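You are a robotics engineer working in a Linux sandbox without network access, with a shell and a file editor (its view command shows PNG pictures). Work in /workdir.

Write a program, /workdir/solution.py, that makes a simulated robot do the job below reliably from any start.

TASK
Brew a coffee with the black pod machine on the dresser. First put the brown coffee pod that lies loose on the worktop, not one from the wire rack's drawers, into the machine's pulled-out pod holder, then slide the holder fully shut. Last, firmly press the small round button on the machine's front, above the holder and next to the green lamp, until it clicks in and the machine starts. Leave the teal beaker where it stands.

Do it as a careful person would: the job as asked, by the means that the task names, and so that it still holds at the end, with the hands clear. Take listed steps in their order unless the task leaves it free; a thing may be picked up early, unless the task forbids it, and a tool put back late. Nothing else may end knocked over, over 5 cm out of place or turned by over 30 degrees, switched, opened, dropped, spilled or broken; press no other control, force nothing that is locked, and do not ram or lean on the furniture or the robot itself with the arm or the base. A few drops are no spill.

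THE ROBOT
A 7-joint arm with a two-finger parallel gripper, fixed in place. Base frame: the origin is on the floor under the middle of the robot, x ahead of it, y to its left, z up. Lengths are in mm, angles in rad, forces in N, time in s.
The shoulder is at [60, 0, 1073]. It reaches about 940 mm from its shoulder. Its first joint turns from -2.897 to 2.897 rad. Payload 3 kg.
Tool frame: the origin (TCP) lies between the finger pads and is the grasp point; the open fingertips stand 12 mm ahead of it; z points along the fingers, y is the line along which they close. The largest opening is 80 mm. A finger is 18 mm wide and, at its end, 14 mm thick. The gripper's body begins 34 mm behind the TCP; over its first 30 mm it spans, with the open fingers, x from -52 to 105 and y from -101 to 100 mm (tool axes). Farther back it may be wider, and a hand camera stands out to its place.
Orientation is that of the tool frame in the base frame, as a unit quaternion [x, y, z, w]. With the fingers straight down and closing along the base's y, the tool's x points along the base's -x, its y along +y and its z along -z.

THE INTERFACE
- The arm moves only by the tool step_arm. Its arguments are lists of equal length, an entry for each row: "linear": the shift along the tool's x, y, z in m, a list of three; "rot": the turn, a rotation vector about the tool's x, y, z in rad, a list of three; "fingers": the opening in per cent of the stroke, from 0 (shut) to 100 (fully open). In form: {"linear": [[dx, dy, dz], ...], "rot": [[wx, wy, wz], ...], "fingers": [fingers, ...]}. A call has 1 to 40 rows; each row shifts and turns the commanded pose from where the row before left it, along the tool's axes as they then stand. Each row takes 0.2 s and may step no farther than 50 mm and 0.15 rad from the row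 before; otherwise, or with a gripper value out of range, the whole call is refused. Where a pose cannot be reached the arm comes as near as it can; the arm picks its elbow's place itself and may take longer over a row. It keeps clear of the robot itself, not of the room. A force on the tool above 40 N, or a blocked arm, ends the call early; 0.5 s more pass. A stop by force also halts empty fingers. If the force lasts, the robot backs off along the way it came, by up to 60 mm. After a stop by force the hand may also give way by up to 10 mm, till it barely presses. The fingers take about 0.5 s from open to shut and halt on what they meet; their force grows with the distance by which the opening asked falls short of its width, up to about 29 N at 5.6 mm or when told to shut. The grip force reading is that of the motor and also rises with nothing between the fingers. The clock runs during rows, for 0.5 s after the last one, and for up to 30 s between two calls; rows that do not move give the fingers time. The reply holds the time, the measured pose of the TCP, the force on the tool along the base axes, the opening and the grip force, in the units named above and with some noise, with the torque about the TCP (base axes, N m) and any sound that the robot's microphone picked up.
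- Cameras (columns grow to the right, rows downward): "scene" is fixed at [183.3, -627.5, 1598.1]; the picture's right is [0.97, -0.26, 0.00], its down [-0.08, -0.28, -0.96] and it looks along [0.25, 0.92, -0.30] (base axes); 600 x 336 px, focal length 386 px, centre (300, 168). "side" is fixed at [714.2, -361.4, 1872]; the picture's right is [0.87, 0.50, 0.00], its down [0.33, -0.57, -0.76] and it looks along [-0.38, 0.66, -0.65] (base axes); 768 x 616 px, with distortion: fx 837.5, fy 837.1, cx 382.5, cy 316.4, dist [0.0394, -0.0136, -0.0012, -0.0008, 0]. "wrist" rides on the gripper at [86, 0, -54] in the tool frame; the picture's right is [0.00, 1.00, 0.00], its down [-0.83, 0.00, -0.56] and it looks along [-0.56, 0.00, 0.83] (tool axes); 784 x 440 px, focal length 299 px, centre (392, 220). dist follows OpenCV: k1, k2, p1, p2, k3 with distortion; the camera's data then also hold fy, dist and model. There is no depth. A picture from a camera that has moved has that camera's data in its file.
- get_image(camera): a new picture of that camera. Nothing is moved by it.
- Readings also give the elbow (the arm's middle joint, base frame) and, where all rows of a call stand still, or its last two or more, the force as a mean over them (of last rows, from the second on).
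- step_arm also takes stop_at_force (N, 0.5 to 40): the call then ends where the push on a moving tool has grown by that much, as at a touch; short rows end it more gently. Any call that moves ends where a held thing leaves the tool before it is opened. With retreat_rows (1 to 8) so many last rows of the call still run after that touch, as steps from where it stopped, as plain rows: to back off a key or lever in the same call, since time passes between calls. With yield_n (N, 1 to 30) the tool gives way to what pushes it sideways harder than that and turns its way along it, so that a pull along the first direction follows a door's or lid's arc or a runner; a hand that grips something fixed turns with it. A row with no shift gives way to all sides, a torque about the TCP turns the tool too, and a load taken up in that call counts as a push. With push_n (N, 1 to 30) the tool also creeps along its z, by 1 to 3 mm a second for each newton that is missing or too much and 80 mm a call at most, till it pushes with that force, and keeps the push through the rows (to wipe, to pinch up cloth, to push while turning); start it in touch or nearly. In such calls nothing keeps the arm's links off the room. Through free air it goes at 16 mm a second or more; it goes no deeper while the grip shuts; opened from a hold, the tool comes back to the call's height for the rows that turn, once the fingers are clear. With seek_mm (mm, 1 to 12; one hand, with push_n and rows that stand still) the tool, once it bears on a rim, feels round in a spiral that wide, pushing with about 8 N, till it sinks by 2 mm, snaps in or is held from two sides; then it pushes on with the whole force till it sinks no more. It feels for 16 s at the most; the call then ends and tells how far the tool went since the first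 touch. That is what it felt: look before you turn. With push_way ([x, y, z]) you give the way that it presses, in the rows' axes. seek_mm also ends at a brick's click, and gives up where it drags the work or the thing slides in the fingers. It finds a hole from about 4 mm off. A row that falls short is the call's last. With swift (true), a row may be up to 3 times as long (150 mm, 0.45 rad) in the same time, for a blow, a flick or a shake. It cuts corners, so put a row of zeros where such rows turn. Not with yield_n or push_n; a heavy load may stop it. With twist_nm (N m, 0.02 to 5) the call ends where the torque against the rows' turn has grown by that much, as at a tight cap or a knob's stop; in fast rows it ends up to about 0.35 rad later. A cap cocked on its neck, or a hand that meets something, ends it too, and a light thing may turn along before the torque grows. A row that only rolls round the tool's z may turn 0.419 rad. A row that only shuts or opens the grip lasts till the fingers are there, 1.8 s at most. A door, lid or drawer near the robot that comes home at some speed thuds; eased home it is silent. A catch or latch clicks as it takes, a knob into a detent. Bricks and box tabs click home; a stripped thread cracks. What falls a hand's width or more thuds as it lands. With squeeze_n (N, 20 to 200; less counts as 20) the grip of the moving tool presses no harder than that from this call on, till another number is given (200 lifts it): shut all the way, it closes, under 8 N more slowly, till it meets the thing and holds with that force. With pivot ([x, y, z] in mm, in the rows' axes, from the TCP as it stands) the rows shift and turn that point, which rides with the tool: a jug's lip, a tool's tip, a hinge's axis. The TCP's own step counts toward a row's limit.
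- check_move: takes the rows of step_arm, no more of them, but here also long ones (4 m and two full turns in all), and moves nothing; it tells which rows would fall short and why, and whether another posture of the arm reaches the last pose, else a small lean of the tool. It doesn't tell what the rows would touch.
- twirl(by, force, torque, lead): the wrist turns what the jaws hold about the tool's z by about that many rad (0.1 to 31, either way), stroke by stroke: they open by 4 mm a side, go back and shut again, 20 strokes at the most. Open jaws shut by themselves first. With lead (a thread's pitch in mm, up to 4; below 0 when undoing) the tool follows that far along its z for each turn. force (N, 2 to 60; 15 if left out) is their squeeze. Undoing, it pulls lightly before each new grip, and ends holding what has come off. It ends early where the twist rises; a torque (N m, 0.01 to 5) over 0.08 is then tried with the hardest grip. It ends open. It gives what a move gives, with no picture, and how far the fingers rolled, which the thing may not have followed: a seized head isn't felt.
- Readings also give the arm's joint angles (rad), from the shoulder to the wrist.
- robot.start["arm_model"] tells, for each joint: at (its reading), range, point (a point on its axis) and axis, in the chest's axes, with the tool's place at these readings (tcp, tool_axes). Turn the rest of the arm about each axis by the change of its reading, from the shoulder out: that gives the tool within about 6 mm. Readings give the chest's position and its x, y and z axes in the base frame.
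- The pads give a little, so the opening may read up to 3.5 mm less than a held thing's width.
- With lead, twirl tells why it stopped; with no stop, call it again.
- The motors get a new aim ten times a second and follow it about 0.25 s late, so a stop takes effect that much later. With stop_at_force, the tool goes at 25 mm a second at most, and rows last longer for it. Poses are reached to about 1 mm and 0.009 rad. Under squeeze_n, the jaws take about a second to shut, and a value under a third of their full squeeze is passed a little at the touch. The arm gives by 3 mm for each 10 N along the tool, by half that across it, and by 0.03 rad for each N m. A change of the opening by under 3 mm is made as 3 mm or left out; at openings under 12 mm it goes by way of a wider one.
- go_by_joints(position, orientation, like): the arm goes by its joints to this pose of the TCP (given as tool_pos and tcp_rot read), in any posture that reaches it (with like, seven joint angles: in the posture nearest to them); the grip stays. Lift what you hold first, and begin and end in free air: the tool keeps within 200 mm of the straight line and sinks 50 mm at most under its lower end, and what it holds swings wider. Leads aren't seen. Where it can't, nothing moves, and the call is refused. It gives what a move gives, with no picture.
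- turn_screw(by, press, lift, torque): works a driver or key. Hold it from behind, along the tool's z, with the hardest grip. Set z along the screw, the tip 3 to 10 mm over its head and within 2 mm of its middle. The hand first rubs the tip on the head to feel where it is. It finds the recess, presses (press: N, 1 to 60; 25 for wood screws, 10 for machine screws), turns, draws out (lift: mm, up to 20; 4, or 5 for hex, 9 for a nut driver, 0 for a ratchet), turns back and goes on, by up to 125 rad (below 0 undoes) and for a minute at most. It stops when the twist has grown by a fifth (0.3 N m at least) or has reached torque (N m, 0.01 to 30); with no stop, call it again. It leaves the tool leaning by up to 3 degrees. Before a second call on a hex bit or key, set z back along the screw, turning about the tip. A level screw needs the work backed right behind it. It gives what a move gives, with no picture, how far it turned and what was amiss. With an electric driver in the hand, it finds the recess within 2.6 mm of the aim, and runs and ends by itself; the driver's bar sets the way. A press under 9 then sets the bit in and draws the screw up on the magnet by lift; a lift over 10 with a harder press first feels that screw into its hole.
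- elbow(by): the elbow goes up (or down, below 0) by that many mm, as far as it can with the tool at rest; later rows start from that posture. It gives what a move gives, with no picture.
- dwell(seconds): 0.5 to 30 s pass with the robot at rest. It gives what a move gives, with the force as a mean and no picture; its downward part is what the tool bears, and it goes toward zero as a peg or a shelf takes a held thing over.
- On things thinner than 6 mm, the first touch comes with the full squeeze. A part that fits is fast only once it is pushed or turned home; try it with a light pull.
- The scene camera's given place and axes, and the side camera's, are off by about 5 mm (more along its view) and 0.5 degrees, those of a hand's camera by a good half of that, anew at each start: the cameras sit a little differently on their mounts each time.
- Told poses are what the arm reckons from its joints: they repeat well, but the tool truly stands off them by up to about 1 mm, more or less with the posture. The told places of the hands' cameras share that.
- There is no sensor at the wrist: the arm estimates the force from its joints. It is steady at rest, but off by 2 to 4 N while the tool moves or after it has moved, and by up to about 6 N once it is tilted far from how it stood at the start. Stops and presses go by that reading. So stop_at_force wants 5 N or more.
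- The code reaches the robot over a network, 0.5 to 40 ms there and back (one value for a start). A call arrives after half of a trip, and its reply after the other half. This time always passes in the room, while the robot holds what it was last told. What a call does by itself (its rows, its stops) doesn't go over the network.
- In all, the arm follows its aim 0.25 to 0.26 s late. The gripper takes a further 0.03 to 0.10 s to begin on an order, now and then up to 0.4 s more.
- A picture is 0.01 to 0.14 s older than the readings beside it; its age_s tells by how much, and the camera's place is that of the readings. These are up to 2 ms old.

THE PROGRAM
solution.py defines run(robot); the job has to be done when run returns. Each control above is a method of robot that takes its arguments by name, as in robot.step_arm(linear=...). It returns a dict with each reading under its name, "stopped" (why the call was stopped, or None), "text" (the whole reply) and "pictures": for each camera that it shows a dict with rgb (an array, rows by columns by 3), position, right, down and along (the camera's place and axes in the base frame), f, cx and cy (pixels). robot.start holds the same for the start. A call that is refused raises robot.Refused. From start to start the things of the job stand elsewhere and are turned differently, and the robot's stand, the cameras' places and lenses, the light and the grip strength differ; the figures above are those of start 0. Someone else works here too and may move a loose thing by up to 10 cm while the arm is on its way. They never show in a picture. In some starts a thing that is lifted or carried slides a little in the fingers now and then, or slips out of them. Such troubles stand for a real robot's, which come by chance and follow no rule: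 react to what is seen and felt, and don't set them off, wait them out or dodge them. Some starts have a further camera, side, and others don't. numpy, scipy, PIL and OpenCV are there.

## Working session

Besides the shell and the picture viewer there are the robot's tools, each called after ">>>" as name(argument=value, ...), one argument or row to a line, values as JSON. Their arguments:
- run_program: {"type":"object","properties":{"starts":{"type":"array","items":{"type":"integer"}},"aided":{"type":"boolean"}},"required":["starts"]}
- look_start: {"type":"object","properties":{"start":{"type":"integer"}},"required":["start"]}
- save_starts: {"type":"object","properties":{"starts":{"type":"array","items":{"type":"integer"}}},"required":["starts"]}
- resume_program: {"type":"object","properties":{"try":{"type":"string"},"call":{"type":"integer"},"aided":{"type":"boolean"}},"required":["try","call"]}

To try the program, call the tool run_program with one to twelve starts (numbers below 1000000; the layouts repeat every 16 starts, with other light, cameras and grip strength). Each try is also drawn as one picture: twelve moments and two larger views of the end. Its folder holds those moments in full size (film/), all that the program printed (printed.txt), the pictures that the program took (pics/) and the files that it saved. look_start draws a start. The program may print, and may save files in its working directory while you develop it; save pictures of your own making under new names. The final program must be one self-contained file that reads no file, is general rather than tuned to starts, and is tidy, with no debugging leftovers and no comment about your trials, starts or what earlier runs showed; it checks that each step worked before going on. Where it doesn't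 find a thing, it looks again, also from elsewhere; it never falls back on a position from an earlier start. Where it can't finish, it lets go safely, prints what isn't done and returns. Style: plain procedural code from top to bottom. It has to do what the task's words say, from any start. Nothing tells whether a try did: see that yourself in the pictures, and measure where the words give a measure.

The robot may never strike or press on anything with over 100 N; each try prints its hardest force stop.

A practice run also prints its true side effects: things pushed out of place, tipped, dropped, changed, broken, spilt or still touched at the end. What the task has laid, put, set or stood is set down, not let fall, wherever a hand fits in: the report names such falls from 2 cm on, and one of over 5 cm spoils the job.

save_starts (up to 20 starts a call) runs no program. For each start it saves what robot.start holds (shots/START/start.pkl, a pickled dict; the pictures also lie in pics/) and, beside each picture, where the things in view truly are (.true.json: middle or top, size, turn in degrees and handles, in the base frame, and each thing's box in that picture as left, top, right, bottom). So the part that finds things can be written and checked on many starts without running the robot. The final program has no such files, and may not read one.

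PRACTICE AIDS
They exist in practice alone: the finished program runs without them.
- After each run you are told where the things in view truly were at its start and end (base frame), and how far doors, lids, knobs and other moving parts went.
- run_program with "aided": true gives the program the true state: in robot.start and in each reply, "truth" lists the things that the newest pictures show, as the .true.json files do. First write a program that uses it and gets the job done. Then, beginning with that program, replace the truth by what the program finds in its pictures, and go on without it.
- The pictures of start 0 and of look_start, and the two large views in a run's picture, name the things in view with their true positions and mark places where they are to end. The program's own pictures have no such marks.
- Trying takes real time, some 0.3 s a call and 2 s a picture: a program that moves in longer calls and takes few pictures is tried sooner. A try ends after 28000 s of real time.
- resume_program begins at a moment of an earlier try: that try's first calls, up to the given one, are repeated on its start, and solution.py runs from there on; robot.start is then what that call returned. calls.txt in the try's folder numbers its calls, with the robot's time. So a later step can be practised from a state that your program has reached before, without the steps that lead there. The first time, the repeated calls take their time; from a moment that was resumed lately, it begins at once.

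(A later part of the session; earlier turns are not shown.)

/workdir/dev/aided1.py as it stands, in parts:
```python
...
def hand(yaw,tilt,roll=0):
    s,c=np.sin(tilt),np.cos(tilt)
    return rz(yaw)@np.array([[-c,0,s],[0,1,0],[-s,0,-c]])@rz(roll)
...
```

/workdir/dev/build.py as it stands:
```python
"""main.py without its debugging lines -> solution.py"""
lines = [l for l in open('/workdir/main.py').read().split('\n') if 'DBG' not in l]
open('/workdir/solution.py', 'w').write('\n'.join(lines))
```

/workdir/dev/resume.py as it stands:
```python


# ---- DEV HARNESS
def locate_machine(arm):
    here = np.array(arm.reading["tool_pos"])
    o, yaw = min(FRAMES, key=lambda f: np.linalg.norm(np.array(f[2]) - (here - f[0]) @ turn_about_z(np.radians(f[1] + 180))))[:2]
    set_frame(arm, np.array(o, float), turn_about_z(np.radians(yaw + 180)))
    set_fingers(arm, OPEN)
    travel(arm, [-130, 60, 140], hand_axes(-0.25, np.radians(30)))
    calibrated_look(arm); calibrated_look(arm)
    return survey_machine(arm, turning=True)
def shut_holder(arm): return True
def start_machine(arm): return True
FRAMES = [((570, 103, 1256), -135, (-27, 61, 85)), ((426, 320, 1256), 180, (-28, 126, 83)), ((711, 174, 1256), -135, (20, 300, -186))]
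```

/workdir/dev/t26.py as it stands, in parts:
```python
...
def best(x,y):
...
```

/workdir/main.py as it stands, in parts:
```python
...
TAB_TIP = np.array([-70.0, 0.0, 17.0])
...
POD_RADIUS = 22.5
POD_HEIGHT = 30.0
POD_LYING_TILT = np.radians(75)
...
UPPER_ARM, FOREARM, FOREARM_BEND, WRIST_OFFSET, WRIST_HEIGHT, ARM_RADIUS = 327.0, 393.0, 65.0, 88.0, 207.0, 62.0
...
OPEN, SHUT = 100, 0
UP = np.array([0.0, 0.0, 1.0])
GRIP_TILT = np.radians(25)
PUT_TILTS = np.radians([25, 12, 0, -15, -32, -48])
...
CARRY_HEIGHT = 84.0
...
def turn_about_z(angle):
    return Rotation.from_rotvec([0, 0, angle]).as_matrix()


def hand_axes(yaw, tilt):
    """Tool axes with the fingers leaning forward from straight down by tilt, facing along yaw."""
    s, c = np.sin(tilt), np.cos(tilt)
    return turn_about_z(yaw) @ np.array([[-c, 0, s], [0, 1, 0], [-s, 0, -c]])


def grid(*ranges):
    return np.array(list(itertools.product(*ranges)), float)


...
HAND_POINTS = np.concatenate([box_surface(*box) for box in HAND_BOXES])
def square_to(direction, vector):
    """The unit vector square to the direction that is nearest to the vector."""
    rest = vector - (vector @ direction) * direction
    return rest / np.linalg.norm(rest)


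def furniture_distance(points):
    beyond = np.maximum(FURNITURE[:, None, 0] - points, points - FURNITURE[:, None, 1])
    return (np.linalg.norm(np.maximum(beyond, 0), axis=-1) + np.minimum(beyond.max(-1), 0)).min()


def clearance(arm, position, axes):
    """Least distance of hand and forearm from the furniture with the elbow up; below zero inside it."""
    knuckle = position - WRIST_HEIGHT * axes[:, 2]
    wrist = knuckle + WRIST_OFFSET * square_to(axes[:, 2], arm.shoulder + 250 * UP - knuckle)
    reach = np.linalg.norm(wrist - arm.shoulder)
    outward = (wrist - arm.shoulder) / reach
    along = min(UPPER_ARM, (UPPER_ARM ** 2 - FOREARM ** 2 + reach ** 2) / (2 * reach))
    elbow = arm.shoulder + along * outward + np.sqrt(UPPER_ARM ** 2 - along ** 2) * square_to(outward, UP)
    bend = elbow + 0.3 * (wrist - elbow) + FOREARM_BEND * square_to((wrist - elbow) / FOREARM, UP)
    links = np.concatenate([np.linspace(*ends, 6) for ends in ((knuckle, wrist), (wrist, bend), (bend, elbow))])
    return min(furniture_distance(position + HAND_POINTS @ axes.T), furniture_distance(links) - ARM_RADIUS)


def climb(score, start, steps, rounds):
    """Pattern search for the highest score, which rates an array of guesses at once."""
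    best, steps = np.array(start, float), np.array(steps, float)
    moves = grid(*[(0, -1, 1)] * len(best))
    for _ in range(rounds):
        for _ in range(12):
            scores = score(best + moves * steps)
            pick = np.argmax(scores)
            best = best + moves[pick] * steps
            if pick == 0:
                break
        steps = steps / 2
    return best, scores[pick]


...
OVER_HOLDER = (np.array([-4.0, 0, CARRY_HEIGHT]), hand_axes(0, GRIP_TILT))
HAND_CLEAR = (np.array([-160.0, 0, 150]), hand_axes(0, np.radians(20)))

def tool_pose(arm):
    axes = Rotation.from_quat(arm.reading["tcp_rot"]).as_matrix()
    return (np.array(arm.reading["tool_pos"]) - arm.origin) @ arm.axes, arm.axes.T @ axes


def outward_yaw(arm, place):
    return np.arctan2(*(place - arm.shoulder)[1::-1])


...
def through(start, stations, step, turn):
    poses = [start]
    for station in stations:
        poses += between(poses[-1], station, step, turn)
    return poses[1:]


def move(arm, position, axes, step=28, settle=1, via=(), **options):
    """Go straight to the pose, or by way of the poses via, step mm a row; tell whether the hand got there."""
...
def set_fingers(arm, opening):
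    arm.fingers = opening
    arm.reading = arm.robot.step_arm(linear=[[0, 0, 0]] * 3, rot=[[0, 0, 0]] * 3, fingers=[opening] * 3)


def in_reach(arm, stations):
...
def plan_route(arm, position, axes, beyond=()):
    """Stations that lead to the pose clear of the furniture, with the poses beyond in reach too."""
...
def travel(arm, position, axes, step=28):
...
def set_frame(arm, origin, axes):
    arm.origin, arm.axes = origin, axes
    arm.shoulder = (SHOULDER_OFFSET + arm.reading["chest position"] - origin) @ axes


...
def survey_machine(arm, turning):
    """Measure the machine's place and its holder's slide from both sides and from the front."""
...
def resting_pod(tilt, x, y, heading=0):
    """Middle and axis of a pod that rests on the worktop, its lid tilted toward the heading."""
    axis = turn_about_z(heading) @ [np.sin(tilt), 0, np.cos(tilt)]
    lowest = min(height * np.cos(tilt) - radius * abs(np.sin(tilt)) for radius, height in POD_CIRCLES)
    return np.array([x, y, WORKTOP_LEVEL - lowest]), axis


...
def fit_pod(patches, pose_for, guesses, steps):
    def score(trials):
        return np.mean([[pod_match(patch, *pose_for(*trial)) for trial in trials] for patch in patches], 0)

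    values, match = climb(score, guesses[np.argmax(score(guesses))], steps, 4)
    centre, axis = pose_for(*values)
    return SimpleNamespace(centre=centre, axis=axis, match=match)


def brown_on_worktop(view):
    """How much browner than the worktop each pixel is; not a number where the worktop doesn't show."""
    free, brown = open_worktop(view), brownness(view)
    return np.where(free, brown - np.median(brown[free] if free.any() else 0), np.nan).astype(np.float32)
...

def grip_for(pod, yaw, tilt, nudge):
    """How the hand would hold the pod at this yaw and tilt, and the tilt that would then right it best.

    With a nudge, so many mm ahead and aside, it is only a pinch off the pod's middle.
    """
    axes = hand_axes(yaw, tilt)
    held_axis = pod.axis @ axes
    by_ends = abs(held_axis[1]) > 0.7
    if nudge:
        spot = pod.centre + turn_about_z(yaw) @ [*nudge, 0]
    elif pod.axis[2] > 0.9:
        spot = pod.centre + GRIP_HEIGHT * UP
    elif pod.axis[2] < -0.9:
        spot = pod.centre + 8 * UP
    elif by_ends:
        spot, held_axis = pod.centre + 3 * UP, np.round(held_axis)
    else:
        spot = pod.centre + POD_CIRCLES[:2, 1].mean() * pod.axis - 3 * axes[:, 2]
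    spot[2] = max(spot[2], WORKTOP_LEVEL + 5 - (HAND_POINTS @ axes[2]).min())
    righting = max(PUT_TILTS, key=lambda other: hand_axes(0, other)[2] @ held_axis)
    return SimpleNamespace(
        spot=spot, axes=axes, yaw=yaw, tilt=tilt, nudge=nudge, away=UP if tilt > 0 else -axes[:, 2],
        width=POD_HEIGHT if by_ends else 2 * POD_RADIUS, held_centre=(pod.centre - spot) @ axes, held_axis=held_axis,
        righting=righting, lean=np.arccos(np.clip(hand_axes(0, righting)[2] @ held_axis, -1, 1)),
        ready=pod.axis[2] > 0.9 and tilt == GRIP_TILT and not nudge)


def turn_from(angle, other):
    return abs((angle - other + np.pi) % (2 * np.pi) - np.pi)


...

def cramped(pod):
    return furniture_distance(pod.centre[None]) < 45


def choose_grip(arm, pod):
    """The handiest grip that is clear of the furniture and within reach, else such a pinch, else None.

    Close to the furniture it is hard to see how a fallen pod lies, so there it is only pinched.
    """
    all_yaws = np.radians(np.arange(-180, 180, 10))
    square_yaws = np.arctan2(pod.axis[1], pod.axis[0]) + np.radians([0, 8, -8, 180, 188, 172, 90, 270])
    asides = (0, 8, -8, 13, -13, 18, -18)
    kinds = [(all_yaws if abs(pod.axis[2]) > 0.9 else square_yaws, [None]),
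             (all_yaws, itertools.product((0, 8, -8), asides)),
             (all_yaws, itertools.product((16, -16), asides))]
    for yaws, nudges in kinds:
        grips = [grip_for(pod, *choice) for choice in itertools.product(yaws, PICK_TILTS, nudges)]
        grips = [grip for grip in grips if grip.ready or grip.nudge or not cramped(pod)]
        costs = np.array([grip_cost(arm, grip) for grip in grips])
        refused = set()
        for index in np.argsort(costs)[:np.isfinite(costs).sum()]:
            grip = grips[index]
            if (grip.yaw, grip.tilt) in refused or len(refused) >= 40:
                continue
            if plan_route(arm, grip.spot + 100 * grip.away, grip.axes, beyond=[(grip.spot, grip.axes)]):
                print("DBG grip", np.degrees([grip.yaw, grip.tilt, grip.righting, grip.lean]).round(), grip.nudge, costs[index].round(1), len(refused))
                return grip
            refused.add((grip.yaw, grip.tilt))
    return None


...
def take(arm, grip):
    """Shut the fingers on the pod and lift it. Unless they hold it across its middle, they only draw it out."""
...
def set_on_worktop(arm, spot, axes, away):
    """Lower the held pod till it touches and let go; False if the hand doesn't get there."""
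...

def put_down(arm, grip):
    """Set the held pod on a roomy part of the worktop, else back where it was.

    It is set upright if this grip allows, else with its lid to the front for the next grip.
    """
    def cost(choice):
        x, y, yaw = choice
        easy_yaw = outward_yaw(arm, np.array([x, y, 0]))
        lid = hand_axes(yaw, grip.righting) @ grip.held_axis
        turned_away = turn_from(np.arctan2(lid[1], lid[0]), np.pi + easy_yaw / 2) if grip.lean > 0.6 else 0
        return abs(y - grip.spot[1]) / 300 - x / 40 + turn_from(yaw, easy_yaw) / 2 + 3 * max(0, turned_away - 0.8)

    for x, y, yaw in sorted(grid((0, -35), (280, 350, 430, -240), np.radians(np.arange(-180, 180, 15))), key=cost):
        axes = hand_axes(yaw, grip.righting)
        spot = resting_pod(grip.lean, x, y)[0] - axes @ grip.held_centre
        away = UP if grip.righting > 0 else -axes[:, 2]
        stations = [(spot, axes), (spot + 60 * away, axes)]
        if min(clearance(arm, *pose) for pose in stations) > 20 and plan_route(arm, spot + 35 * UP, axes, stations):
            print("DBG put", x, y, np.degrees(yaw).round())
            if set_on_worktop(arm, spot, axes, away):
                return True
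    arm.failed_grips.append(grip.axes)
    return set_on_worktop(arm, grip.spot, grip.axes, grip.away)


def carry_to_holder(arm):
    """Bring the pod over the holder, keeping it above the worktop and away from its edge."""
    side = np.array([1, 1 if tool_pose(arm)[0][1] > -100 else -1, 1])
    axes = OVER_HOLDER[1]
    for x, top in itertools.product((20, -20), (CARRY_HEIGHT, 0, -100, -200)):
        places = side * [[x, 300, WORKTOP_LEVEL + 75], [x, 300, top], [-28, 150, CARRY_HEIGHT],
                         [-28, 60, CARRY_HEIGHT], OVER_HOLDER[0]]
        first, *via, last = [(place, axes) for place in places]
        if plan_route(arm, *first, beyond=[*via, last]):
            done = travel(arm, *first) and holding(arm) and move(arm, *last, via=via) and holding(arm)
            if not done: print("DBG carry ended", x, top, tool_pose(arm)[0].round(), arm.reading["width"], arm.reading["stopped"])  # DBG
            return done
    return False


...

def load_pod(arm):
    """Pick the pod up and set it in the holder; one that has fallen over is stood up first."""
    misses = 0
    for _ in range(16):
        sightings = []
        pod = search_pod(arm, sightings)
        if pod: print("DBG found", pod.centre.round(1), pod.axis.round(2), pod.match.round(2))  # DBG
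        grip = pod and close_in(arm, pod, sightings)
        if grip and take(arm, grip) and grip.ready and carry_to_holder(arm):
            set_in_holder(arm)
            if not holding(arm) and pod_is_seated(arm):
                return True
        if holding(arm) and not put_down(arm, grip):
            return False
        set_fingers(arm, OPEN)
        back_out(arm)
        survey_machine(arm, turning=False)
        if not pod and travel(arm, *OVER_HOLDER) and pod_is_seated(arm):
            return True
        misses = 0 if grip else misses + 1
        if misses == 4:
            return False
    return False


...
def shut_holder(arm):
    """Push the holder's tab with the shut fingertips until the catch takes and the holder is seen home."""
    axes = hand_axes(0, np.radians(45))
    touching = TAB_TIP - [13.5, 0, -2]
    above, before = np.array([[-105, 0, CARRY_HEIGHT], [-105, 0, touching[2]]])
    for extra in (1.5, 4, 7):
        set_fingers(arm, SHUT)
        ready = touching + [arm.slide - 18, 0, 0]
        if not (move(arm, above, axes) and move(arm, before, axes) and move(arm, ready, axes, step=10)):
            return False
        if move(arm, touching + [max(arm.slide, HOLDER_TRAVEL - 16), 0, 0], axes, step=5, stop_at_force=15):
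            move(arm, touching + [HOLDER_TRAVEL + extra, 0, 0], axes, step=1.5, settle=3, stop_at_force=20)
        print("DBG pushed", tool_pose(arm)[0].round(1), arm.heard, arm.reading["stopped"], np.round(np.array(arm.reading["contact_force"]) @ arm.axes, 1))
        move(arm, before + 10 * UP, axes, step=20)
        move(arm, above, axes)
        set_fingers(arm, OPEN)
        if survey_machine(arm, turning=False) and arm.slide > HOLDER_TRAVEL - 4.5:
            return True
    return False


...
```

View /workdir/c2.png

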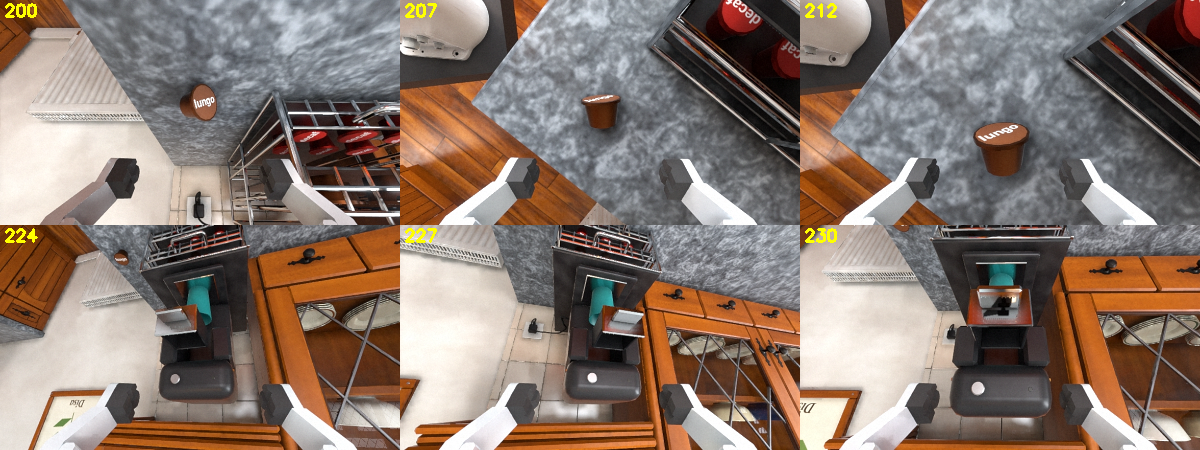

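>>> resume_program(
  try="039_start3021",
  call=190,
)

```text
start 3021: the program ran to its end; ended at 203 s after 2 calls; force stops 0; side effects: none; picture: runs/042_start3021/film.png
truly, at the start (base frame, mm): coffee pod middle [765.0, 288.0, 925.0], turned -28.0 degrees; coffee machine holder top [528.0, -75.0, 1256.0], turned 135.0 degrees; pod holder middle [519.0, -66.0, 1268.0], slid to 85.0 (shut 0.0, open 85.0); coffee button middle [536.0, -126.0, 1344.0], slid to -0.0 (shut 0.0, open 3.0); pod coffee machine middle [665.0, -212.0, 1235.0], turned -135.0 degrees; espresso beaker middle [587.0, -134.0, 1154.0], turned 135.0 degrees
truly, at the end (base frame, mm): coffee machine holder top [528.0, -75.0, 1256.0], turned 135.0 degrees; pod holder middle [519.0, -66.0, 1268.0], slid to 85.0 (shut 0.0, open 85.0); coffee button middle [536.0, -126.0, 1344.0], slid to -0.0 (shut 0.0, open 3.0); coffee pod middle [516.0, -163.0, 939.0], turned 135.0 degrees; lower pod drawer middle [659.0, -207.0, 928.0], slid to 0.0 (shut 0.0, open 200.0); upper pod drawer middle [659.0, -207.0, 1011.0], slid to 0.0 (shut 0.0, open 200.0); espresso beaker middle [587.0, -134.0, 1154.0], turned 135.0 degrees; wire pod rack middle [665.0, -212.0, 1000.0], turned -135.0 degrees; pod coffee machine cord middle [673.0, -442.0, 1080.0]; pod coffee machine middle [665.0, -212.0, 1235.0], turned -135.0 degrees; coffee water tank middle [748.0, -296.0, 1188.0], turned -135.0 degrees; pod coffee machine plug middle [686.0, -559.0, 1060.0], turned -135.0 degrees
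truly, parts that move: pod holder slides from 0 (shut) to 85 (open) mm: 85 at the start, 85 to 85 on the way, 85 at the end; coffee button slides from 0 (shut) to 3 (open) mm: -0 at the start, -0 to -0 on the way, -0 at the end; tea light drawer slides from 0 (shut) to 205 (open) mm: 0 at the start, 0 to 0 on the way, 0 at the end; clothes peg drawer slides from 0 (shut) to 205 (open) mm: 0 at the start, 0 to 0 on the way, 0 at the end; upper pod drawer slides from 0 (shut) to 200 (open) mm: 0 at the start, 0 to 0 on the way, 0 at the end; lower pod drawer slides from 0 (shut) to 200 (open) mm: 0 at the start, 0 to 0 on the way, 0 at the end
[367.2, -256.0, 963.9] None 0.0 17.1 []
```

```bash
cd /workdir && cp dev/good_v6.py solution.py
```

```text
(no output)
```

```bash
cd /workdir && cp main.py dev/v6.py && python3 - <<'EOF'
s=open('main.py').read()
def rep(a,b):
    global s
    assert s.count(a)==1,(s.count(a),a)
    s=s.replace(a,b)
# grips only remember how near upright they can bring the pod
rep('''    """How the hand would hold the pod at this yaw and tilt, and the tilt that would then right it best.
''','''    """How the hand would hold the pod at this yaw and tilt, and how near upright it could then turn it.
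''')
rep('''    righting = max(PUT_TILTS, key=lambda other: hand_axes(0, other)[2] @ held_axis)
    return SimpleNamespace(
        spot=spot, axes=axes, yaw=yaw, tilt=tilt, nudge=nudge, away=UP if tilt > 0 else -axes[:, 2],
        width=POD_HEIGHT if by_ends else 2 * POD_RADIUS, held_centre=(pod.centre - spot) @ axes, held_axis=held_axis,
        righting=righting, lean=np.arccos(np.clip(hand_axes(0, righting)[2] @ held_axis, -1, 1)),
        ready=pod.axis[2] > 0.9 and tilt == GRIP_TILT and not nudge)
''','''    return SimpleNamespace(
        spot=spot, axes=axes, yaw=yaw, tilt=tilt, nudge=nudge, away=UP if tilt > 0 else -axes[:, 2],
        width=POD_HEIGHT if by_ends else 2 * POD_RADIUS, held_centre=(pod.centre - spot) @ axes, held_axis=held_axis,
        lean=min(lean_at(other, held_axis) for other in PUT_TILTS),
        ready=pod.axis[2] > 0.9 and tilt == GRIP_TILT and not nudge)
''')
rep('''def grip_for(pod, yaw, tilt, nudge):
''','''def lean_at(tilt, held_axis):
    """How far from upright a held pod is with the hand at this tilt."""
    return np.arccos(np.clip(np.dot([-np.sin(tilt), 0, -np.cos(tilt)], held_axis), -1, 1))


def grip_for(pod, yaw, tilt, nudge):
''')
rep('''def cramped(pod):
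''','''def places_for(arm, grip):
    """Roomy places on the worktop for the held pod, best first, as (spot, axes, way out) of the hand.

    The pod is set upright if the grip allows, else on its side with its lid to the front for the next grip.
    """
    def cost(choice):
        x, y, yaw, tilt = choice
        easy_yaw, lean = outward_yaw(arm, np.array([x, y, 0])), lean_at(tilt, grip.held_axis)
        effort = abs(y - grip.spot[1]) / 300 - x / 40 + turn_from(yaw, easy_yaw) / 2
        if lean < 0.6:
            return effort + 4 * lean
        lid = hand_axes(yaw, tilt) @ grip.held_axis
        turned_away = turn_from(np.arctan2(lid[1], lid[0]), np.pi + easy_yaw / 2)
        return effort + 6 + 2 * abs(lean - POD_LYING_TILT) + 3 * max(0, turned_away - 0.8)

    leans = {tilt: lean_at(tilt, grip.held_axis) for tilt in PUT_TILTS}
    tilts = [tilt for tilt, lean in leans.items() if lean < 0.6 or 1 < lean < 2]
    for x, y, yaw, tilt in sorted(grid((0, -35), (280, 350, 430), np.radians(range(-180, 180, 15)), tilts), key=cost):
        axes = hand_axes(yaw, tilt)
        spot = resting_pod(leans[tilt], x, y)[0] - axes @ grip.held_centre
        away = UP if tilt > 0 else -axes[:, 2]
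        if all(clearance(arm, spot + height * away, axes) > 20 for height in (0, 60)):
            yield spot, axes, away


def grip_is_feasible(arm, grip):
    """Whether the hand gets to the grip and, if the pod has to be set down again, on to a place for it."""
    gripping = [(grip.spot, grip.axes)]
    route = plan_route(arm, grip.spot + 100 * grip.away, grip.axes, beyond=gripping)
    if route is None or grip.ready or grip.nudge:
        return route is not None
    places = itertools.islice(places_for(arm, grip), 25)
    return any(in_reach(arm, route + gripping + [(spot + 60 * away, axes), (spot, axes)]) for spot, axes, away in places)


def cramped(pod):
''')
rep('''            if plan_route(arm, grip.spot + 100 * grip.away, grip.axes, beyond=[(grip.spot, grip.axes)]):
                print("DBG grip", np.degrees([grip.yaw, grip.tilt, grip.righting, grip.lean]).round()''','''            if grip_is_feasible(arm, grip):
                print("DBG grip", np.degrees([grip.yaw, grip.tilt, grip.lean]).round()''')
a=s.index('def put_down(arm, grip):'); b=s.index('def carry_to_holder')
s=s[:a]+'''def put_down(arm, grip):
    """Set the held pod on the best place within reach, else back where it was."""
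    for spot, axes, away in places_for(arm, grip):
        if plan_route(arm, spot + 35 * UP, axes, beyond=[(spot, axes), (spot + 60 * away, axes)]):
            print("DBG put", spot.round(), np.degrees([np.arctan2(-axes[0, 1], axes[1, 1]), np.arcsin(-axes[2, 0])]).round(), (axes @ grip.held_axis).round(2))
            if set_on_worktop(arm, spot, axes, away):
                return True
    arm.failed_grips.append(grip.axes)
    return set_on_worktop(arm, grip.spot, grip.axes, grip.away)


'''+s[b:]
open('main.py','w').write(s)
r=open('dev/resume.py').read()
r=r[:r.index('FRAMES = [')]+'FRAMES = [((528, -75, 1256), 135, (-38, 425, -270))]\n'
open('dev/resume13.py','w').write(r)
EOF
grep -n "righting" main.py; cat main.py dev/resume13.py > solution.py; python3 -m py_compile solution.py
```

```text
(no output)
```

>>> resume_program(
  try="039_start3021",
  call=66,
)

```text
start 3021: the program ran to its end; ended at 711 s after 771 calls; force stops 0; side effects: coffee pod h7 on the floor; picture: runs/043_start3021/film.png
truly, at the start (base frame, mm): coffee pod middle [765.0, 288.0, 925.0], turned -28.0 degrees; coffee machine holder top [528.0, -75.0, 1256.0], turned 135.0 degrees; pod holder middle [519.0, -66.0, 1268.0], slid to 85.0 (shut 0.0, open 85.0); coffee button middle [536.0, -126.0, 1344.0], slid to -0.0 (shut 0.0, open 3.0); pod coffee machine middle [665.0, -212.0, 1235.0], turned -135.0 degrees; espresso beaker middle [587.0, -134.0, 1154.0], turned 135.0 degrees
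truly, at the end (base frame, mm): coffee machine holder top [558.0, -105.0, 1256.0], turned 135.0 degrees; pod holder middle [549.0, -97.0, 1268.0], slid to 41.8 (shut 0.0, open 85.0); coffee button middle [536.0, -126.0, 1344.0], slid to -0.0 (shut 0.0, open 3.0); espresso beaker middle [587.0, -134.0, 1154.0], turned 135.0 degrees; pod coffee machine middle [665.0, -212.0, 1235.0], turned -135.0 degrees; coffee pod middle [566.0, -113.0, 1022.0], turned 135.0 degrees; coffee pod middle [516.0, -163.0, 1022.0], turned 135.0 degrees
truly, parts that move: pod holder slides from 0 (shut) to 85 (open) mm: 85 at the start, 41.2 to 85 on the way, 41.8 at the end; coffee button slides from 0 (shut) to 3 (open) mm: -0 at the start, -0 to -0 on the way, -0 at the end; tea light drawer slides from 0 (shut) to 205 (open) mm: 0 at the start, 0 to 0 on the way, -0 at the end; clothes peg drawer slides from 0 (shut) to 205 (open) mm: 0 at the start, 0 to 0 on the way, 0 at the end; upper pod drawer slides from 0 (shut) to 200 (open) mm: 0 at the start, 0 to 0 on the way, 0 at the end; battery drawer slides from 0 (shut) to 394 (open) mm: 0 at the start, 0 to 0 on the way, 0 at the end; cork drawer slides from 0 (shut) to 205 (open) mm: 0 at the start, 0 to 0 on the way, 0 at the end; lower pod drawer slides from 0 (shut) to 200 (open) mm: 0 at the start, 0 to 0 on the way, 0 at the end
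G found [ 105.2  342.5 -327.1] [-0.96 -0.07  0.26] 0.91
DBG grip [-184.  -60.    8.] None 7.5 1
DBG pod [ 106.5  342.8 -327.1] [-0.96 -0.07  0.26] 1.0 4
DBG width 44.4
DBG put [  -4.  347. -311.] [60. 12.] [-0.09  0.11  0.99]
DBG down [-0.1  0.7  3.6] 43.8
DBG back [  -4.  347. -276.]
DBG back [  15.  347. -283.]
DBG back [  33.  346. -289.]
DBG back [  55.  344. -297.]
DBG machine [ 39.4  -29.91  88.14   0.    40.87] [0.8  0.83]
DBG found [   1.2  344.  -331. ] [0. 0. 1.] 0.96
DBG grip [30. 25.  0.] None 0.0 0
DBG pod [   2.3  343.8 -331. ] [0. 0. 1.] 1.0 2
DBG width 44.4
DBG held [ -3.1   0.  -17.5] -1.4 0.79
DBG lowered [ 3.9  0.1 74.2] 44.4
DBG put [   0.  350. -314.] [60. 25.] [0. 0. 1.]
DBG travel failed [   0.  350. -278.] stopped in row 4: the held thing left the tool; the commanded pose is now the measured one [   0.  350. -278.]
DBG down [ 0.1  0.  35.2] 0.0
DBG machine [ 39.27 -30.    87.9    0.    42.76] [0.79 0.84]
DBG found [  -5.1  380.  -331. ] [0. 0. 1.] 0.95
DBG grip [30. 25.  0.] None 0.0 0
DBG pod [  -5.3  379.2 -331. ] [0. 0. 1.] 1.01 2
DBG width 44.8
DBG held [ -2.6   0.  -18.5] 4.3 0.72
DBG lowered [ 4.4  0.  73.8] 44.6
DBG put [   0.  350. -314.] [60. 25.] [0. 0. 1.]
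DBG down [-0.  -0.   0.5] 44.4
DBG machine [ 39.97 -30.    87.96   0.    42.19] [0.81 0.83]
DBG found [  -1.4  351.  -331. ] [0. 0. 1.] 0.95
DBG grip [30. 25.  0.] None 0.0 0
DBG pod [  -0.7  350.4 -331. ] [0. 0. 1.] 1.01 2
DBG width 44.8
DBG machine [ 39.4  -29.91  87.96   0.    42.  ] [0.8  0.83]
DBG found [  11.8  358.1 -331. ] [0. 0. 1.] 0.94
DBG grip [30. 25.  0.] None 0.0 0
DBG pod [  12.5  358.1 -331. ] [0. 0. 1.] 1.0 2
DBG width 44.8
DBG held [ -4.    0.  -21.2] 20.0 0.7
DBG lowered [ 4.7  0.2 74.2] 44.6
DBG put [   0.  350. -314.] [60. 25.] [0. 0. 1.]
DBG travel failed [   0.  350. -278.] stopped in row 8: the held thing left the tool; the commanded pose is now the measured one [-61. 148.  84.]
DBG down [ -60.5 -202.1  397.8] 0.0
DBG machine [ 39.2  -30.17  88.16   0.    43.74] [0.8  0.83]
DBG machine [ 39.38 -29.91  87.9    0.    43.65] [0.8  0.83]
DBG seated [57.65  2.    0.  ] -0.03
DBG machine [ 39.55 -30.1   88.07   0.    43.83] [0.8  0.83]
DBG seated [57.83  3.    0.  ] -0.02
DBG machine [ 39.69 -29.91  88.07   0.    44.34] [0.8  0.83]
DBG seated [58.34  2.    0.  ] 0.02
DBG machine [ 39.62 -29.91  87.88   0.    43.7 ] [0.81 0.83]
DBG seated [57.7  2.   0. ] -0.02
Not done: the pod isn't in the holder, the holder isn't shut and the machine isn't started.
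```

```bash
cd /workdir && cp dev/good_v6.py solution.py
```

```text
(no output)
```

```bash
cd /workdir && sed 's/DBG //' runs/043_start3021/printed.txt | head -34 | cut -c1-110
```

```text
mount [-3.2  0.   3.8] 0.8
mount [ 0.   0.  -0.1] 0.8
machine [ 38.64 -30.1   87.16  -0.     1.1 ] [0.8  0.76]
found [  -2.2  453.8 -327.1] [0.8  0.54 0.26] 0.73
grip [37. 25. 75.] None 8.3 6
pod [  -1.6  453.  -327.1] [0.77 0.58 0.26] 0.89 4
width 44.8
put [ -13.  430. -321.] [-180.   -0.] [-0.98 -0.   -0.17]
travel failed [ -13.  430. -286.] stopped in row 21: the held thing left the tool; the commanded pose is now t
put [ -12.  347. -321.] [-165.   12.] [-0.96 -0.26  0.03]
down [-0.1 -0.1 -0.7] 0.0
back [ -12.  347. -286.]
back [ -13.  430. -286.]
back [  -6.  440. -282.]
back [   1.  450. -279.]
back [   8.  460. -279.]
back [   8.  460. -221.]
back [ -62.  454. -227.]
back [-170.  170.   70.]
machine [ 40.04 -30.    87.81   0.    40.09] [0.81 0.83]
found [  34.8  402.7 -331. ] [ 0.  0. -1.] 0.69
grip [ 30.  25. 107.] None 10.5 0
pod [  35.1  403.1 -331. ] [ 0.  0. -1.] 0.77 4
width 41.6
put [  -4.  287. -318.] [120. -48.] [ 0.48 -0.83 -0.29]
down [0.1 0.  0.3] 41.6
back [  -4.  287. -283.]
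back [  16.  345. -281.]
back [  35.  403. -281.]
back [  35.  403. -223.]
back [ -25.  403. -231.]
back [-170.  170.   70.]
machine [ 39.24 -30.02  87.96   0.    40.24] [0.81 0.83]
found [ -10.3  292.1 -327.1] [ 0.58 -0.77  0.26] 0.55
```

```bash
cd /workdir && cat > dev/t31.py <<'EOF'
import sys; sys.path.insert(0,'/workdir')
import numpy as np, main as S
from types import SimpleNamespace as N
from scipy.spatial.transform import Rotation
L=[(570,103,-135,401,282),(676,-30,180,617,444),(426,320,180,318,722),(726,20,180,652,304),(711,174,-135,419,368),(528,-146,135,831,216),(457,-75,135,640,179),(626,-280,180,658,83),(499,457,-135,142,763),(527,-499,135,781,-238),(726,-30,180,739,284),(570,245,-135,158,506),(499,528,-135,109,791),(528,-75,135,765,288),(370,-476,90,673,-486),(726,-30,180,721,254)]
def frame(l):
    R=S.turn_about_z(np.radians(l[2]+180)); o=np.array([l[0],l[1],1256.])
    return N(shoulder=(np.array([60,0,1073.])-o)@R, failed_grips=[]), (np.array([l[3],l[4],925.])-o)@R
def fore(arm,position,axes,swing):
    UP=S.UP
    knuckle = position - S.WRIST_HEIGHT * axes[:, 2]
    wrist = knuckle + S.WRIST_OFFSET * S.square_to(axes[:, 2], arm.shoulder + 250 * UP - knuckle)
    reach = np.linalg.norm(wrist - arm.shoulder); outward = (wrist - arm.shoulder) / reach
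    along = min(S.UPPER_ARM, (S.UPPER_ARM ** 2 - S.FOREARM ** 2 + reach ** 2) / (2 * reach))
    up=Rotation.from_rotvec(outward*swing).apply(S.square_to(outward, UP))
    elbow = arm.shoulder + along * outward + np.sqrt(S.UPPER_ARM ** 2 - along ** 2) * up
    bend = elbow + 0.3 * (wrist - elbow) + S.FOREARM_BEND * S.square_to((wrist - elbow) / S.FOREARM, up)
    return S.furniture_distance(np.concatenate([np.linspace(wrist,bend,8)[2:],np.linspace(bend,elbow,5)]))-S.ARM_RADIUS
if __name__=="__main__":
  for i,l in enumerate(L):
    arm,pod=frame(l); yaw=S.outward_yaw(arm,pod)/2; g=S.hand_axes(yaw,S.GRIP_TILT); c=S.hand_axes(0,S.GRIP_TILT)
    st=[(pod+[0,0,117],g),(pod+[0,0,17],g),(np.array([20,300,-271.]),c),(np.array([20,300,84.]),c),(np.array([-28,150,84.]),c),S.OVER_HOLDER]
    poses=S.through((np.array([-170,170,70.]),S.hand_axes(.35,.09)),st,25,.15)
    print(i,arm.shoulder.round()[:2],pod.round()[:2],[round(min(fore(arm,*p,s*k) for p in poses for k in(1,-1))) for s in (0,.3,.6)])
  arm,_=frame(L[13])
  for p,y,t in (([-13,430,-286],180,0),([-12,347,-286],-165,12),([-12,347,-261],-165,12),([-4,287,-283],120,-48)):
    print(p,[round(fore(arm,np.array(p,float),S.hand_axes(np.radians(y),np.radians(t)),s)) for s in(-.6,-.3,0,.3,.6)])
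EOF
python3 dev/t31.py
```

```text
0 [-433.  288.] [  7. 246.] [183, 172, 162]
1 [-616.   30.] [-59. 474.] [168, 145, 114]
2 [-366. -320.] [-108.  402.] [42, 2, -33]
3 [-666.  -20.] [-74. 284.] [164, 146, 121]
4 [-583.  337.] [-69. 344.] [192, 189, 182]
5 [-434. -228.] [-42. 470.] [76, 35, -4]
6 [-334. -228.] [-50. 309.] [45, -2, -53]
7 [-566.  280.] [ 32. 363.] [197, 192, 180]
8 [-634.  -13.] [-36. 469.] [161, 139, 111]
9 [-683.   23.] [ -5. 364.] [175, 158, 136]
10 [-666.   30.] [ 13. 314.] [165, 151, 131]
11 [-534.  187.] [-107.  476.] [193, 176, 141]
12 [-684.  -63.] [-90. 462.] [158, 142, 122]
13 [-384. -278.] [-89. 424.] [54, 11, -27]
14 [-476. -310.] [ 10. 303.] [62, 36, 12]
15 [-666.   30.] [ -5. 284.] [170, 154, 131]
[-13, 430, -286] [119, 99, 75, 53, 37]
[-12, 347, -286] [99, 69, 32, -6, -40]
[-12, 347, -261] [96, 67, 32, -3, -36]
[-4, 287, -283] [183, 149, 110, 70, 35]
```

```bash
cd /workdir && python3 - <<'EOF'
s=open('main.py').read()
def rep(a,b):
    global s
    assert s.count(a)==1,(s.count(a),a)
    s=s.replace(a,b)
rep('''    """Least distance of hand and forearm from the furniture with the elbow up; below zero inside it."""
''','''    """Least distance of hand and forearm from the furniture; below zero inside it.

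    The elbow is up, but may swing to either side when the hand is turned far round.
    """
''')
a=s.index('    elbow = arm.shoulder + along * outward'); b=s.index('def climb(')
s=s[:a]+'''    up = square_to(outward, UP)
    left = np.cross(up, outward)
    swing = 0.35 * max(0, 0.3 - axes[:, 1] @ left)
    links = [np.linspace(knuckle, wrist, 3)]
    for angle in {swing, -swing}:
        side = np.cos(angle) * up + np.sin(angle) * left
        elbow = arm.shoulder + along * outward + np.sqrt(UPPER_ARM ** 2 - along ** 2) * side
        bend = elbow + 0.3 * (wrist - elbow) + FOREARM_BEND * square_to((wrist - elbow) / FOREARM, side)
        links += [np.linspace(wrist, bend, 7), np.linspace(bend, elbow, 4)]
    return min(furniture_distance(position + HAND_POINTS @ axes.T), furniture_distance(np.vstack(links)) - ARM_RADIUS)


'''+s[b:]
rep('''HAND_CLEAR = (''','''OVER_TAB = (np.array([-105.0, 0, CARRY_HEIGHT]), hand_axes(0, np.radians(45)))
BEFORE_TAB = (np.array([-105.0, 0, 19]), OVER_TAB[1])
HAND_CLEAR = (''')
rep('''def load_pod(arm):
''','''def pull_holder_out(arm):
    """Draw a holder that has been nudged in back out by its tab."""
    tab, axes = TAB_TIP + [7, 0, 2], OVER_TAB[1]
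    if not (travel(arm, *OVER_TAB) and move(arm, *BEFORE_TAB)):
        return
    if move(arm, tab + [arm.slide, 0, 0], axes, step=5, stop_at_force=10):
        set_fingers(arm, SHUT)
        print("DBG tab", arm.reading["width"])
        move(arm, tab, axes, step=3, stop_at_force=15)
        set_fingers(arm, OPEN)
    move(arm, *BEFORE_TAB, step=10)
    move(arm, *OVER_TAB)
    survey_machine(arm, turning=False)


def load_pod(arm):
''')
rep('''        survey_machine(arm, turning=False)
        if not pod and''','''        if survey_machine(arm, turning=False) and arm.slide > 6:
            pull_holder_out(arm)
        if not pod and''')
rep('''    axes = hand_axes(0, np.radians(45))
    touching = TAB_TIP - [13.5, 0, -2]
    above, before = np.array([[-105, 0, CARRY_HEIGHT], [-105, 0, touching[2]]])
''','''    touching, axes = TAB_TIP + [-13.5, 0, 2], OVER_TAB[1]
''')
rep('''move(arm, above, axes) and move(arm, before, axes) and''','''move(arm, *OVER_TAB) and move(arm, *BEFORE_TAB) and''')
rep('''        move(arm, before + 10 * UP, axes, step=20)
        move(arm, above, axes)
''','''        move(arm, BEFORE_TAB[0] + 10 * UP, axes, step=20)
        move(arm, *OVER_TAB)
''')
rep('''    places = itertools.islice(places_for(arm, grip), 25)
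    return any(in_reach(arm, route + gripping + [(spot + 60 * away, axes), (spot, axes)]) for spot, axes, away in places)
''','''    return any(in_reach(arm, route + gripping + [(spot + 60 * away, axes), (spot, axes)])
               for spot, axes, away in itertools.islice(places_for(arm, grip), 25))
''')
open('main.py','w').write(s)
r=open('dev/resume13.py').read()
r=r.replace('    return survey_machine(arm, turning=True)','''    ok = survey_machine(arm, turning=True)
    if arm.slide > 6: pull_holder_out(arm)
    return ok''')
open('dev/resume13.py','w').write(r)
EOF
awk '{printf "%s:%s%s ", $1,$2,substr($4,1,1)}' runs/043_start3021/calls.txt | tr ' ' '\n' | grep 'g$' | sed -n 10,32p | tr '\n' ' '; cat main.py dev/resume13.py > solution.py; python3 -m py_compile solution.py
```

```text
31:29.2g 60:50.2g 63:52.0g 66:53.5g 70:56.2g 71:56.3g 74:57.3g 77:59.1g 80:60.7g 83:63.6g 86:68.1g 118:72.4g 121:75.5g 204:125.0g 207:126.7g 210:128.3g 213:130.8g 217:135.9g 236:140.1g 239:143.4g 308:182.8g 311:184.6g 314:186.1g 
```

>>> resume_program(
  try="043_start3021",
  call=210,
)

```text
start 3021: the program ran to its end; ended at 415 s after 476 calls; force stops 0; side effects: none; picture: runs/044_start3021/film.png
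truly, at the start (base frame, mm): coffee pod middle [765.0, 288.0, 925.0], turned -28.0 degrees; coffee machine holder top [528.0, -75.0, 1256.0], turned 135.0 degrees; pod holder middle [519.0, -66.0, 1268.0], slid to 85.0 (shut 0.0, open 85.0); coffee button middle [536.0, -126.0, 1344.0], slid to -0.0 (shut 0.0, open 3.0); pod coffee machine middle [665.0, -212.0, 1235.0], turned -135.0 degrees; espresso beaker middle [587.0, -134.0, 1154.0], turned 135.0 degrees
truly, at the end (base frame, mm): coffee pod middle [528.0, -74.0, 1271.0], turned -92.0 degrees; coffee machine holder top [528.0, -75.0, 1256.0], turned 135.0 degrees; pod holder middle [519.0, -66.0, 1268.0], slid to 84.9 (shut 0.0, open 85.0); coffee button middle [536.0, -125.0, 1344.0], slid to -0.0 (shut 0.0, open 3.0); espresso beaker middle [587.0, -134.0, 1154.0], turned 135.0 degrees; pod coffee machine middle [665.0, -212.0, 1235.0], turned -135.0 degrees; coffee pod middle [566.0, -113.0, 1022.0], turned 135.0 degrees; coffee pod middle [516.0, -163.0, 1022.0], turned 135.0 degrees
truly, parts that move: pod holder slides from 0 (shut) to 85 (open) mm: 85 at the start, 45.7 to 85 on the way, 84.9 at the end; coffee button slides from 0 (shut) to 3 (open) mm: -0 at the start, -0 to -0 on the way, -0 at the end; upper pod drawer slides from 0 (shut) to 200 (open) mm: 0 at the start, 0 to 0 on the way, 0 at the end; clothes peg drawer slides from 0 (shut) to 205 (open) mm: 0 at the start, 0 to 0 on the way, 0 at the end; tea light drawer slides from 0 (shut) to 205 (open) mm: 0 at the start, 0 to 0 on the way, 0 at the end; cork drawer slides from 0 (shut) to 205 (open) mm: 0 at the start, 0 to 0 on the way, 0 at the end; lower pod drawer slides from 0 (shut) to 200 (open) mm: 0 at the start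, 0 to 0 on the way, 0 at the end; battery drawer slides from 0 (shut) to 394 (open) mm: 0 at the start, 0 to 0 on the way, 0 at the end
DBG mount [-3.1  0.2  3.8] 0.8
DBG mount [0.1 0.1 0.2] 0.8
DBG machine [ 39.38 -29.91  86.58  -0.    39.41] [0.8  0.82]
DBG tab 39.8
DBG machine [ 38.9  -29.67  88.04   0.     0.77] [0.8  0.73]
DBG found [  31.5  510.7 -331. ] [ 0.  0. -1.] 0.72
DBG grip [-160.  -60.   95.] None 12.6 37
DBG pod [  33.3  510.7 -331. ] [ 0.  0. -1.] 0.7 3
DBG width 37.6
DBG back [  -3.  498. -297.]
DBG back [ -50.  481. -268.]
DBG back [ -80.  404. -183.]
DBG machine [ 39.66 -30.18  88.05   0.     0.79] [0.81 0.73]
DBG found [ -23.1  498.3 -331. ] [ 0.  0. -1.] 0.73
DBG grip [ 30.  25. 107.] None 10.5 0
DBG pod [ -22.   498.5 -331. ] [ 0.  0. -1.] 0.76 4
DBG width 41.8
DBG put [  -4.  287. -318.] [120. -48.] [ 0.48 -0.83 -0.29]
DBG down [0.3 0.  0.8] 41.6
DBG back [  -4.  287. -283.]
DBG back [ -13.  393. -281.]
DBG back [ -22.  498. -281.]
DBG back [ -22.  498. -223.]
DBG back [-133.  498. -231.]
DBG back [-170.  170.   70.]
DBG machine [ 39.71 -29.82  87.96   0.     0.75] [0.81 0.75]
DBG found [   2.7  299.5 -327.1] [ 0.68 -0.69  0.26] 0.57
DBG grip [133. -15.  42.] None 7.8 0
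DBG pod [   4.1  298.8 -327.1] [ 0.64 -0.72  0.26] 0.72 4
DBG width 44.8
DBG put [  -3.  338. -321.] [ 75. -15.] [-0.27 -0.93  0.26]
DBG down [-0.6 -0.8  0.4] 44.8
DBG back [  -3.  338. -286.]
DBG back [   0.  318. -281.]
DBG back [   5.  298. -280.]
DBG back [  -5.  309. -224.]
DBG back [ -22.  306. -225.]
DBG back [ -39.  303. -226.]
DBG back [ -57.  300. -227.]
DBG machine [ 38.9  -30.1   88.12   0.     0.98] [0.79 0.75]
DBG found [ -14.2  354.  -327.1] [-0.4  -0.88  0.26] 0.98
DBG grip [66. 25.  2.] None 3.8 0
DBG pod [ -12.5  354.5 -327.1] [-0.42 -0.87  0.26] 1.08 4
DBG width 44.8
DBG put [  -1.  281. -315.] [120. -48.] [-0.   -0.04  1.  ]
DBG down [-0.4  0.1  1. ] 44.8
DBG back [  -1.  281. -280.]
DBG back [ -10.  312. -278.]
DBG back [ -19.  341. -279.]
DBG machine [ 40.04 -29.93  87.95   0.     0.61] [0.8  0.74]
DBG found [  -1.4  282.3 -331. ] [0. 0. 1.] 0.93
DBG grip [30. 25.  0.] None 0.0 0
DBG pod [  -0.6  282.5 -331. ] [0. 0. 1.] 1.0 2
DBG width 44.8
DBG held [ -1.3   0.  -18. ] 3.6 0.71
DBG lowered [-2.2  0.4 49.3] 44.8
DBG seated [0.61 0.   0.  ] 0.86
The coffee is brewing.
```

```bash
cd /workdir && cp dev/good_v6.py solution.py; sed 's/DBG //' $(ls -d runs/*_start3021 | tail -1)/printed.txt | grep -vE "^back|^mount" | head -14 | cut -c1-100
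```

```text
machine [ 39.38 -29.91  86.58  -0.    39.41] [0.8  0.82]
tab 39.8
machine [ 38.9  -29.67  88.04   0.     0.77] [0.8  0.73]
found [  31.5  510.7 -331. ] [ 0.  0. -1.] 0.72
grip [-160.  -60.   95.] None 12.6 37
pod [  33.3  510.7 -331. ] [ 0.  0. -1.] 0.7 3
width 37.6
machine [ 39.66 -30.18  88.05   0.     0.79] [0.81 0.73]
found [ -23.1  498.3 -331. ] [ 0.  0. -1.] 0.73
grip [ 30.  25. 107.] None 10.5 0
pod [ -22.   498.5 -331. ] [ 0.  0. -1.] 0.76 4
width 41.8
put [  -4.  287. -318.] [120. -48.] [ 0.48 -0.83 -0.29]
down [0.3 0.  0.8] 41.6
```

```bash
cd /workdir && cat > dev/throw.py <<'EOF'

# ---- DEV HARNESS: pick with the pod further forward on the pads, carry, tell where a slipped pod ends
def run(robot):
    arm = SimpleNamespace(robot=robot, reading=robot.start, heard="", fingers=OPEN, mount=np.zeros(3), slide=0.0, failed_grips=[], trail=[])
    set_frame(arm, np.array([726., -30, 1256]), np.eye(3))
    def where():
        r = robot.get_image(camera="wrist")
        return [(np.array(t["centre"]) - arm.origin, t.get("tilt")) for t in r.get("truth", []) if t["name"] == "coffee pod" and abs(t["centre"][1] + 30) > 140]
    p, axes = tool_pose(arm)
    centre = where()[0][0]
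    yaw = np.arctan2(-axes[0, 1], axes[1, 1])
    grip = grip_for(SimpleNamespace(centre=centre, axis=UP), yaw, GRIP_TILT, None)
    grip.spot = grip.spot - turn_about_z(yaw) @ [AHEAD, 0, 0]
    print("from", centre, (p - centre).round(1), np.degrees(yaw).round())
    ok = take(arm, grip) and carry_to_holder(arm)
    print(ok, tool_pose(arm)[0].round(), arm.reading["stopped"])
    if not ok:
        robot.dwell(seconds=2); set_fingers(arm, OPEN)
        travel(arm, [-120, 300, -120], hand_axes(0, -0.1))
        print(where())
EOF
(cat main.py dev/throw.py; echo "AHEAD = 4") > solution.py
```

```text
(no output)
```

>>> resume_program(
  try="039_start3023",
  call=30,
  aided=true,
)

```text
start 3023: the program ran to its end; ended at 42 s after 13 calls; force stops 0; side effects: none; picture: runs/045_start3023/film.png
truly, at the start (base frame, mm): coffee pod middle [721.0, 254.0, 925.0], turned -39.0 degrees; coffee machine holder top [726.0, -30.0, 1256.0], turned 180.0 degrees; pod holder middle [714.0, -30.0, 1268.0], slid to 85.0 (shut 0.0, open 85.0); coffee button middle [767.0, -60.0, 1344.0], slid to -0.0 (shut 0.0, open 3.0)
truly, at the end (base frame, mm): coffee pod middle [703.0, 259.0, 929.0], turned -69.0 degrees; coffee machine holder top [726.0, -30.0, 1256.0], turned 180.0 degrees; pod holder middle [714.0, -30.0, 1268.0], slid to 85.0 (shut 0.0, open 85.0); coffee button middle [767.0, -60.0, 1344.0], slid to -0.0 (shut 0.0, open 3.0); coffee pod middle [780.0, 40.0, 939.0], turned 180.0 degrees; coffee pod middle [850.0, 40.0, 1022.0], turned 180.0 degrees; espresso beaker middle [810.0, -30.0, 1154.0], turned 180.0 degrees; coffee pod middle [780.0, -30.0, 1022.0], turned 180.0 degrees; coffee pod middle [850.0, 40.0, 939.0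], turned 180.0 degrees; saucer middle [1003.0, 288.0, 1124.0], turned -82.0 degrees; saucer middle [1003.0, 287.0, 1118.0], turned -84.0 degrees; saucer middle [1003.0, 288.0, 1111.0], turned -85.0 degrees; coffee pod middle [780.0, -30.0, 939.0], turned 180.0 degrees; saucer middle [1003.0, 287.0, 1105.0], turned -86.0 degrees; tea light drawer middle [978.0, 277.0, 984.0], slid to 0.0 (shut 0.0, open 205.0); coffee pod middle [850.0, -30.0, 1022.0], turned 180.0 degrees
truly, parts that move: pod holder slides from 0 (shut) to 85 (open) mm: 85 at the start, 85 to 85 on the way, 85 at the end; coffee button slides from 0 (shut) to 3 (open) mm: -0 at the start, -0 to -0 on the way, -0 at the end; upper pod drawer slides from 0 (shut) to 200 (open) mm: 0 at the start, 0 to 0 on the way, 0 at the end; tea light drawer slides from 0 (shut) to 205 (open) mm: 0 at the start, 0 to 0 on the way, 0 at the end; battery drawer slides from 0 (shut) to 394 (open) mm: 0 at the start, 0 to 0 on the way, 0 at the end; lower pod drawer slides from 0 (shut) to 200 (open) mm: 0 at the start, 0 to 0 on the way, 0 at the end
from [ -60.  282. -331.] [ 1.3 -0.1 58.1] 9.0
DBG width 44.6
DBG travel failed [  20.  300. -271.] stopped in row 5: the held thing left the tool; the commanded pose is now the measured one [  20.  300. -271.]
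DBG carry ended 20 84.0 [  20.  300. -271.] 0.0 stopped in row 5: the held thing left the tool; the commanded pose is now the measured one
False [  20.  300. -271.] stopped in row 5: the held thing left the tool; the commanded pose is now the measured one
[(array([ -23.,  289., -327.]), 75)]
```

```bash
cd /workdir && cp dev/good_v6.py solution.py
```

```text
(no output)
```

```bash
cd /workdir && python3 dev/build.py && cp solution.py dev/good_v7.py && python3 -m py_compile solution.py && awk 'length>120{print FNR": "length}' solution.py; grep -c DBG solution.py; wc -l solution.py
```

```text
0
975 solution.py
```

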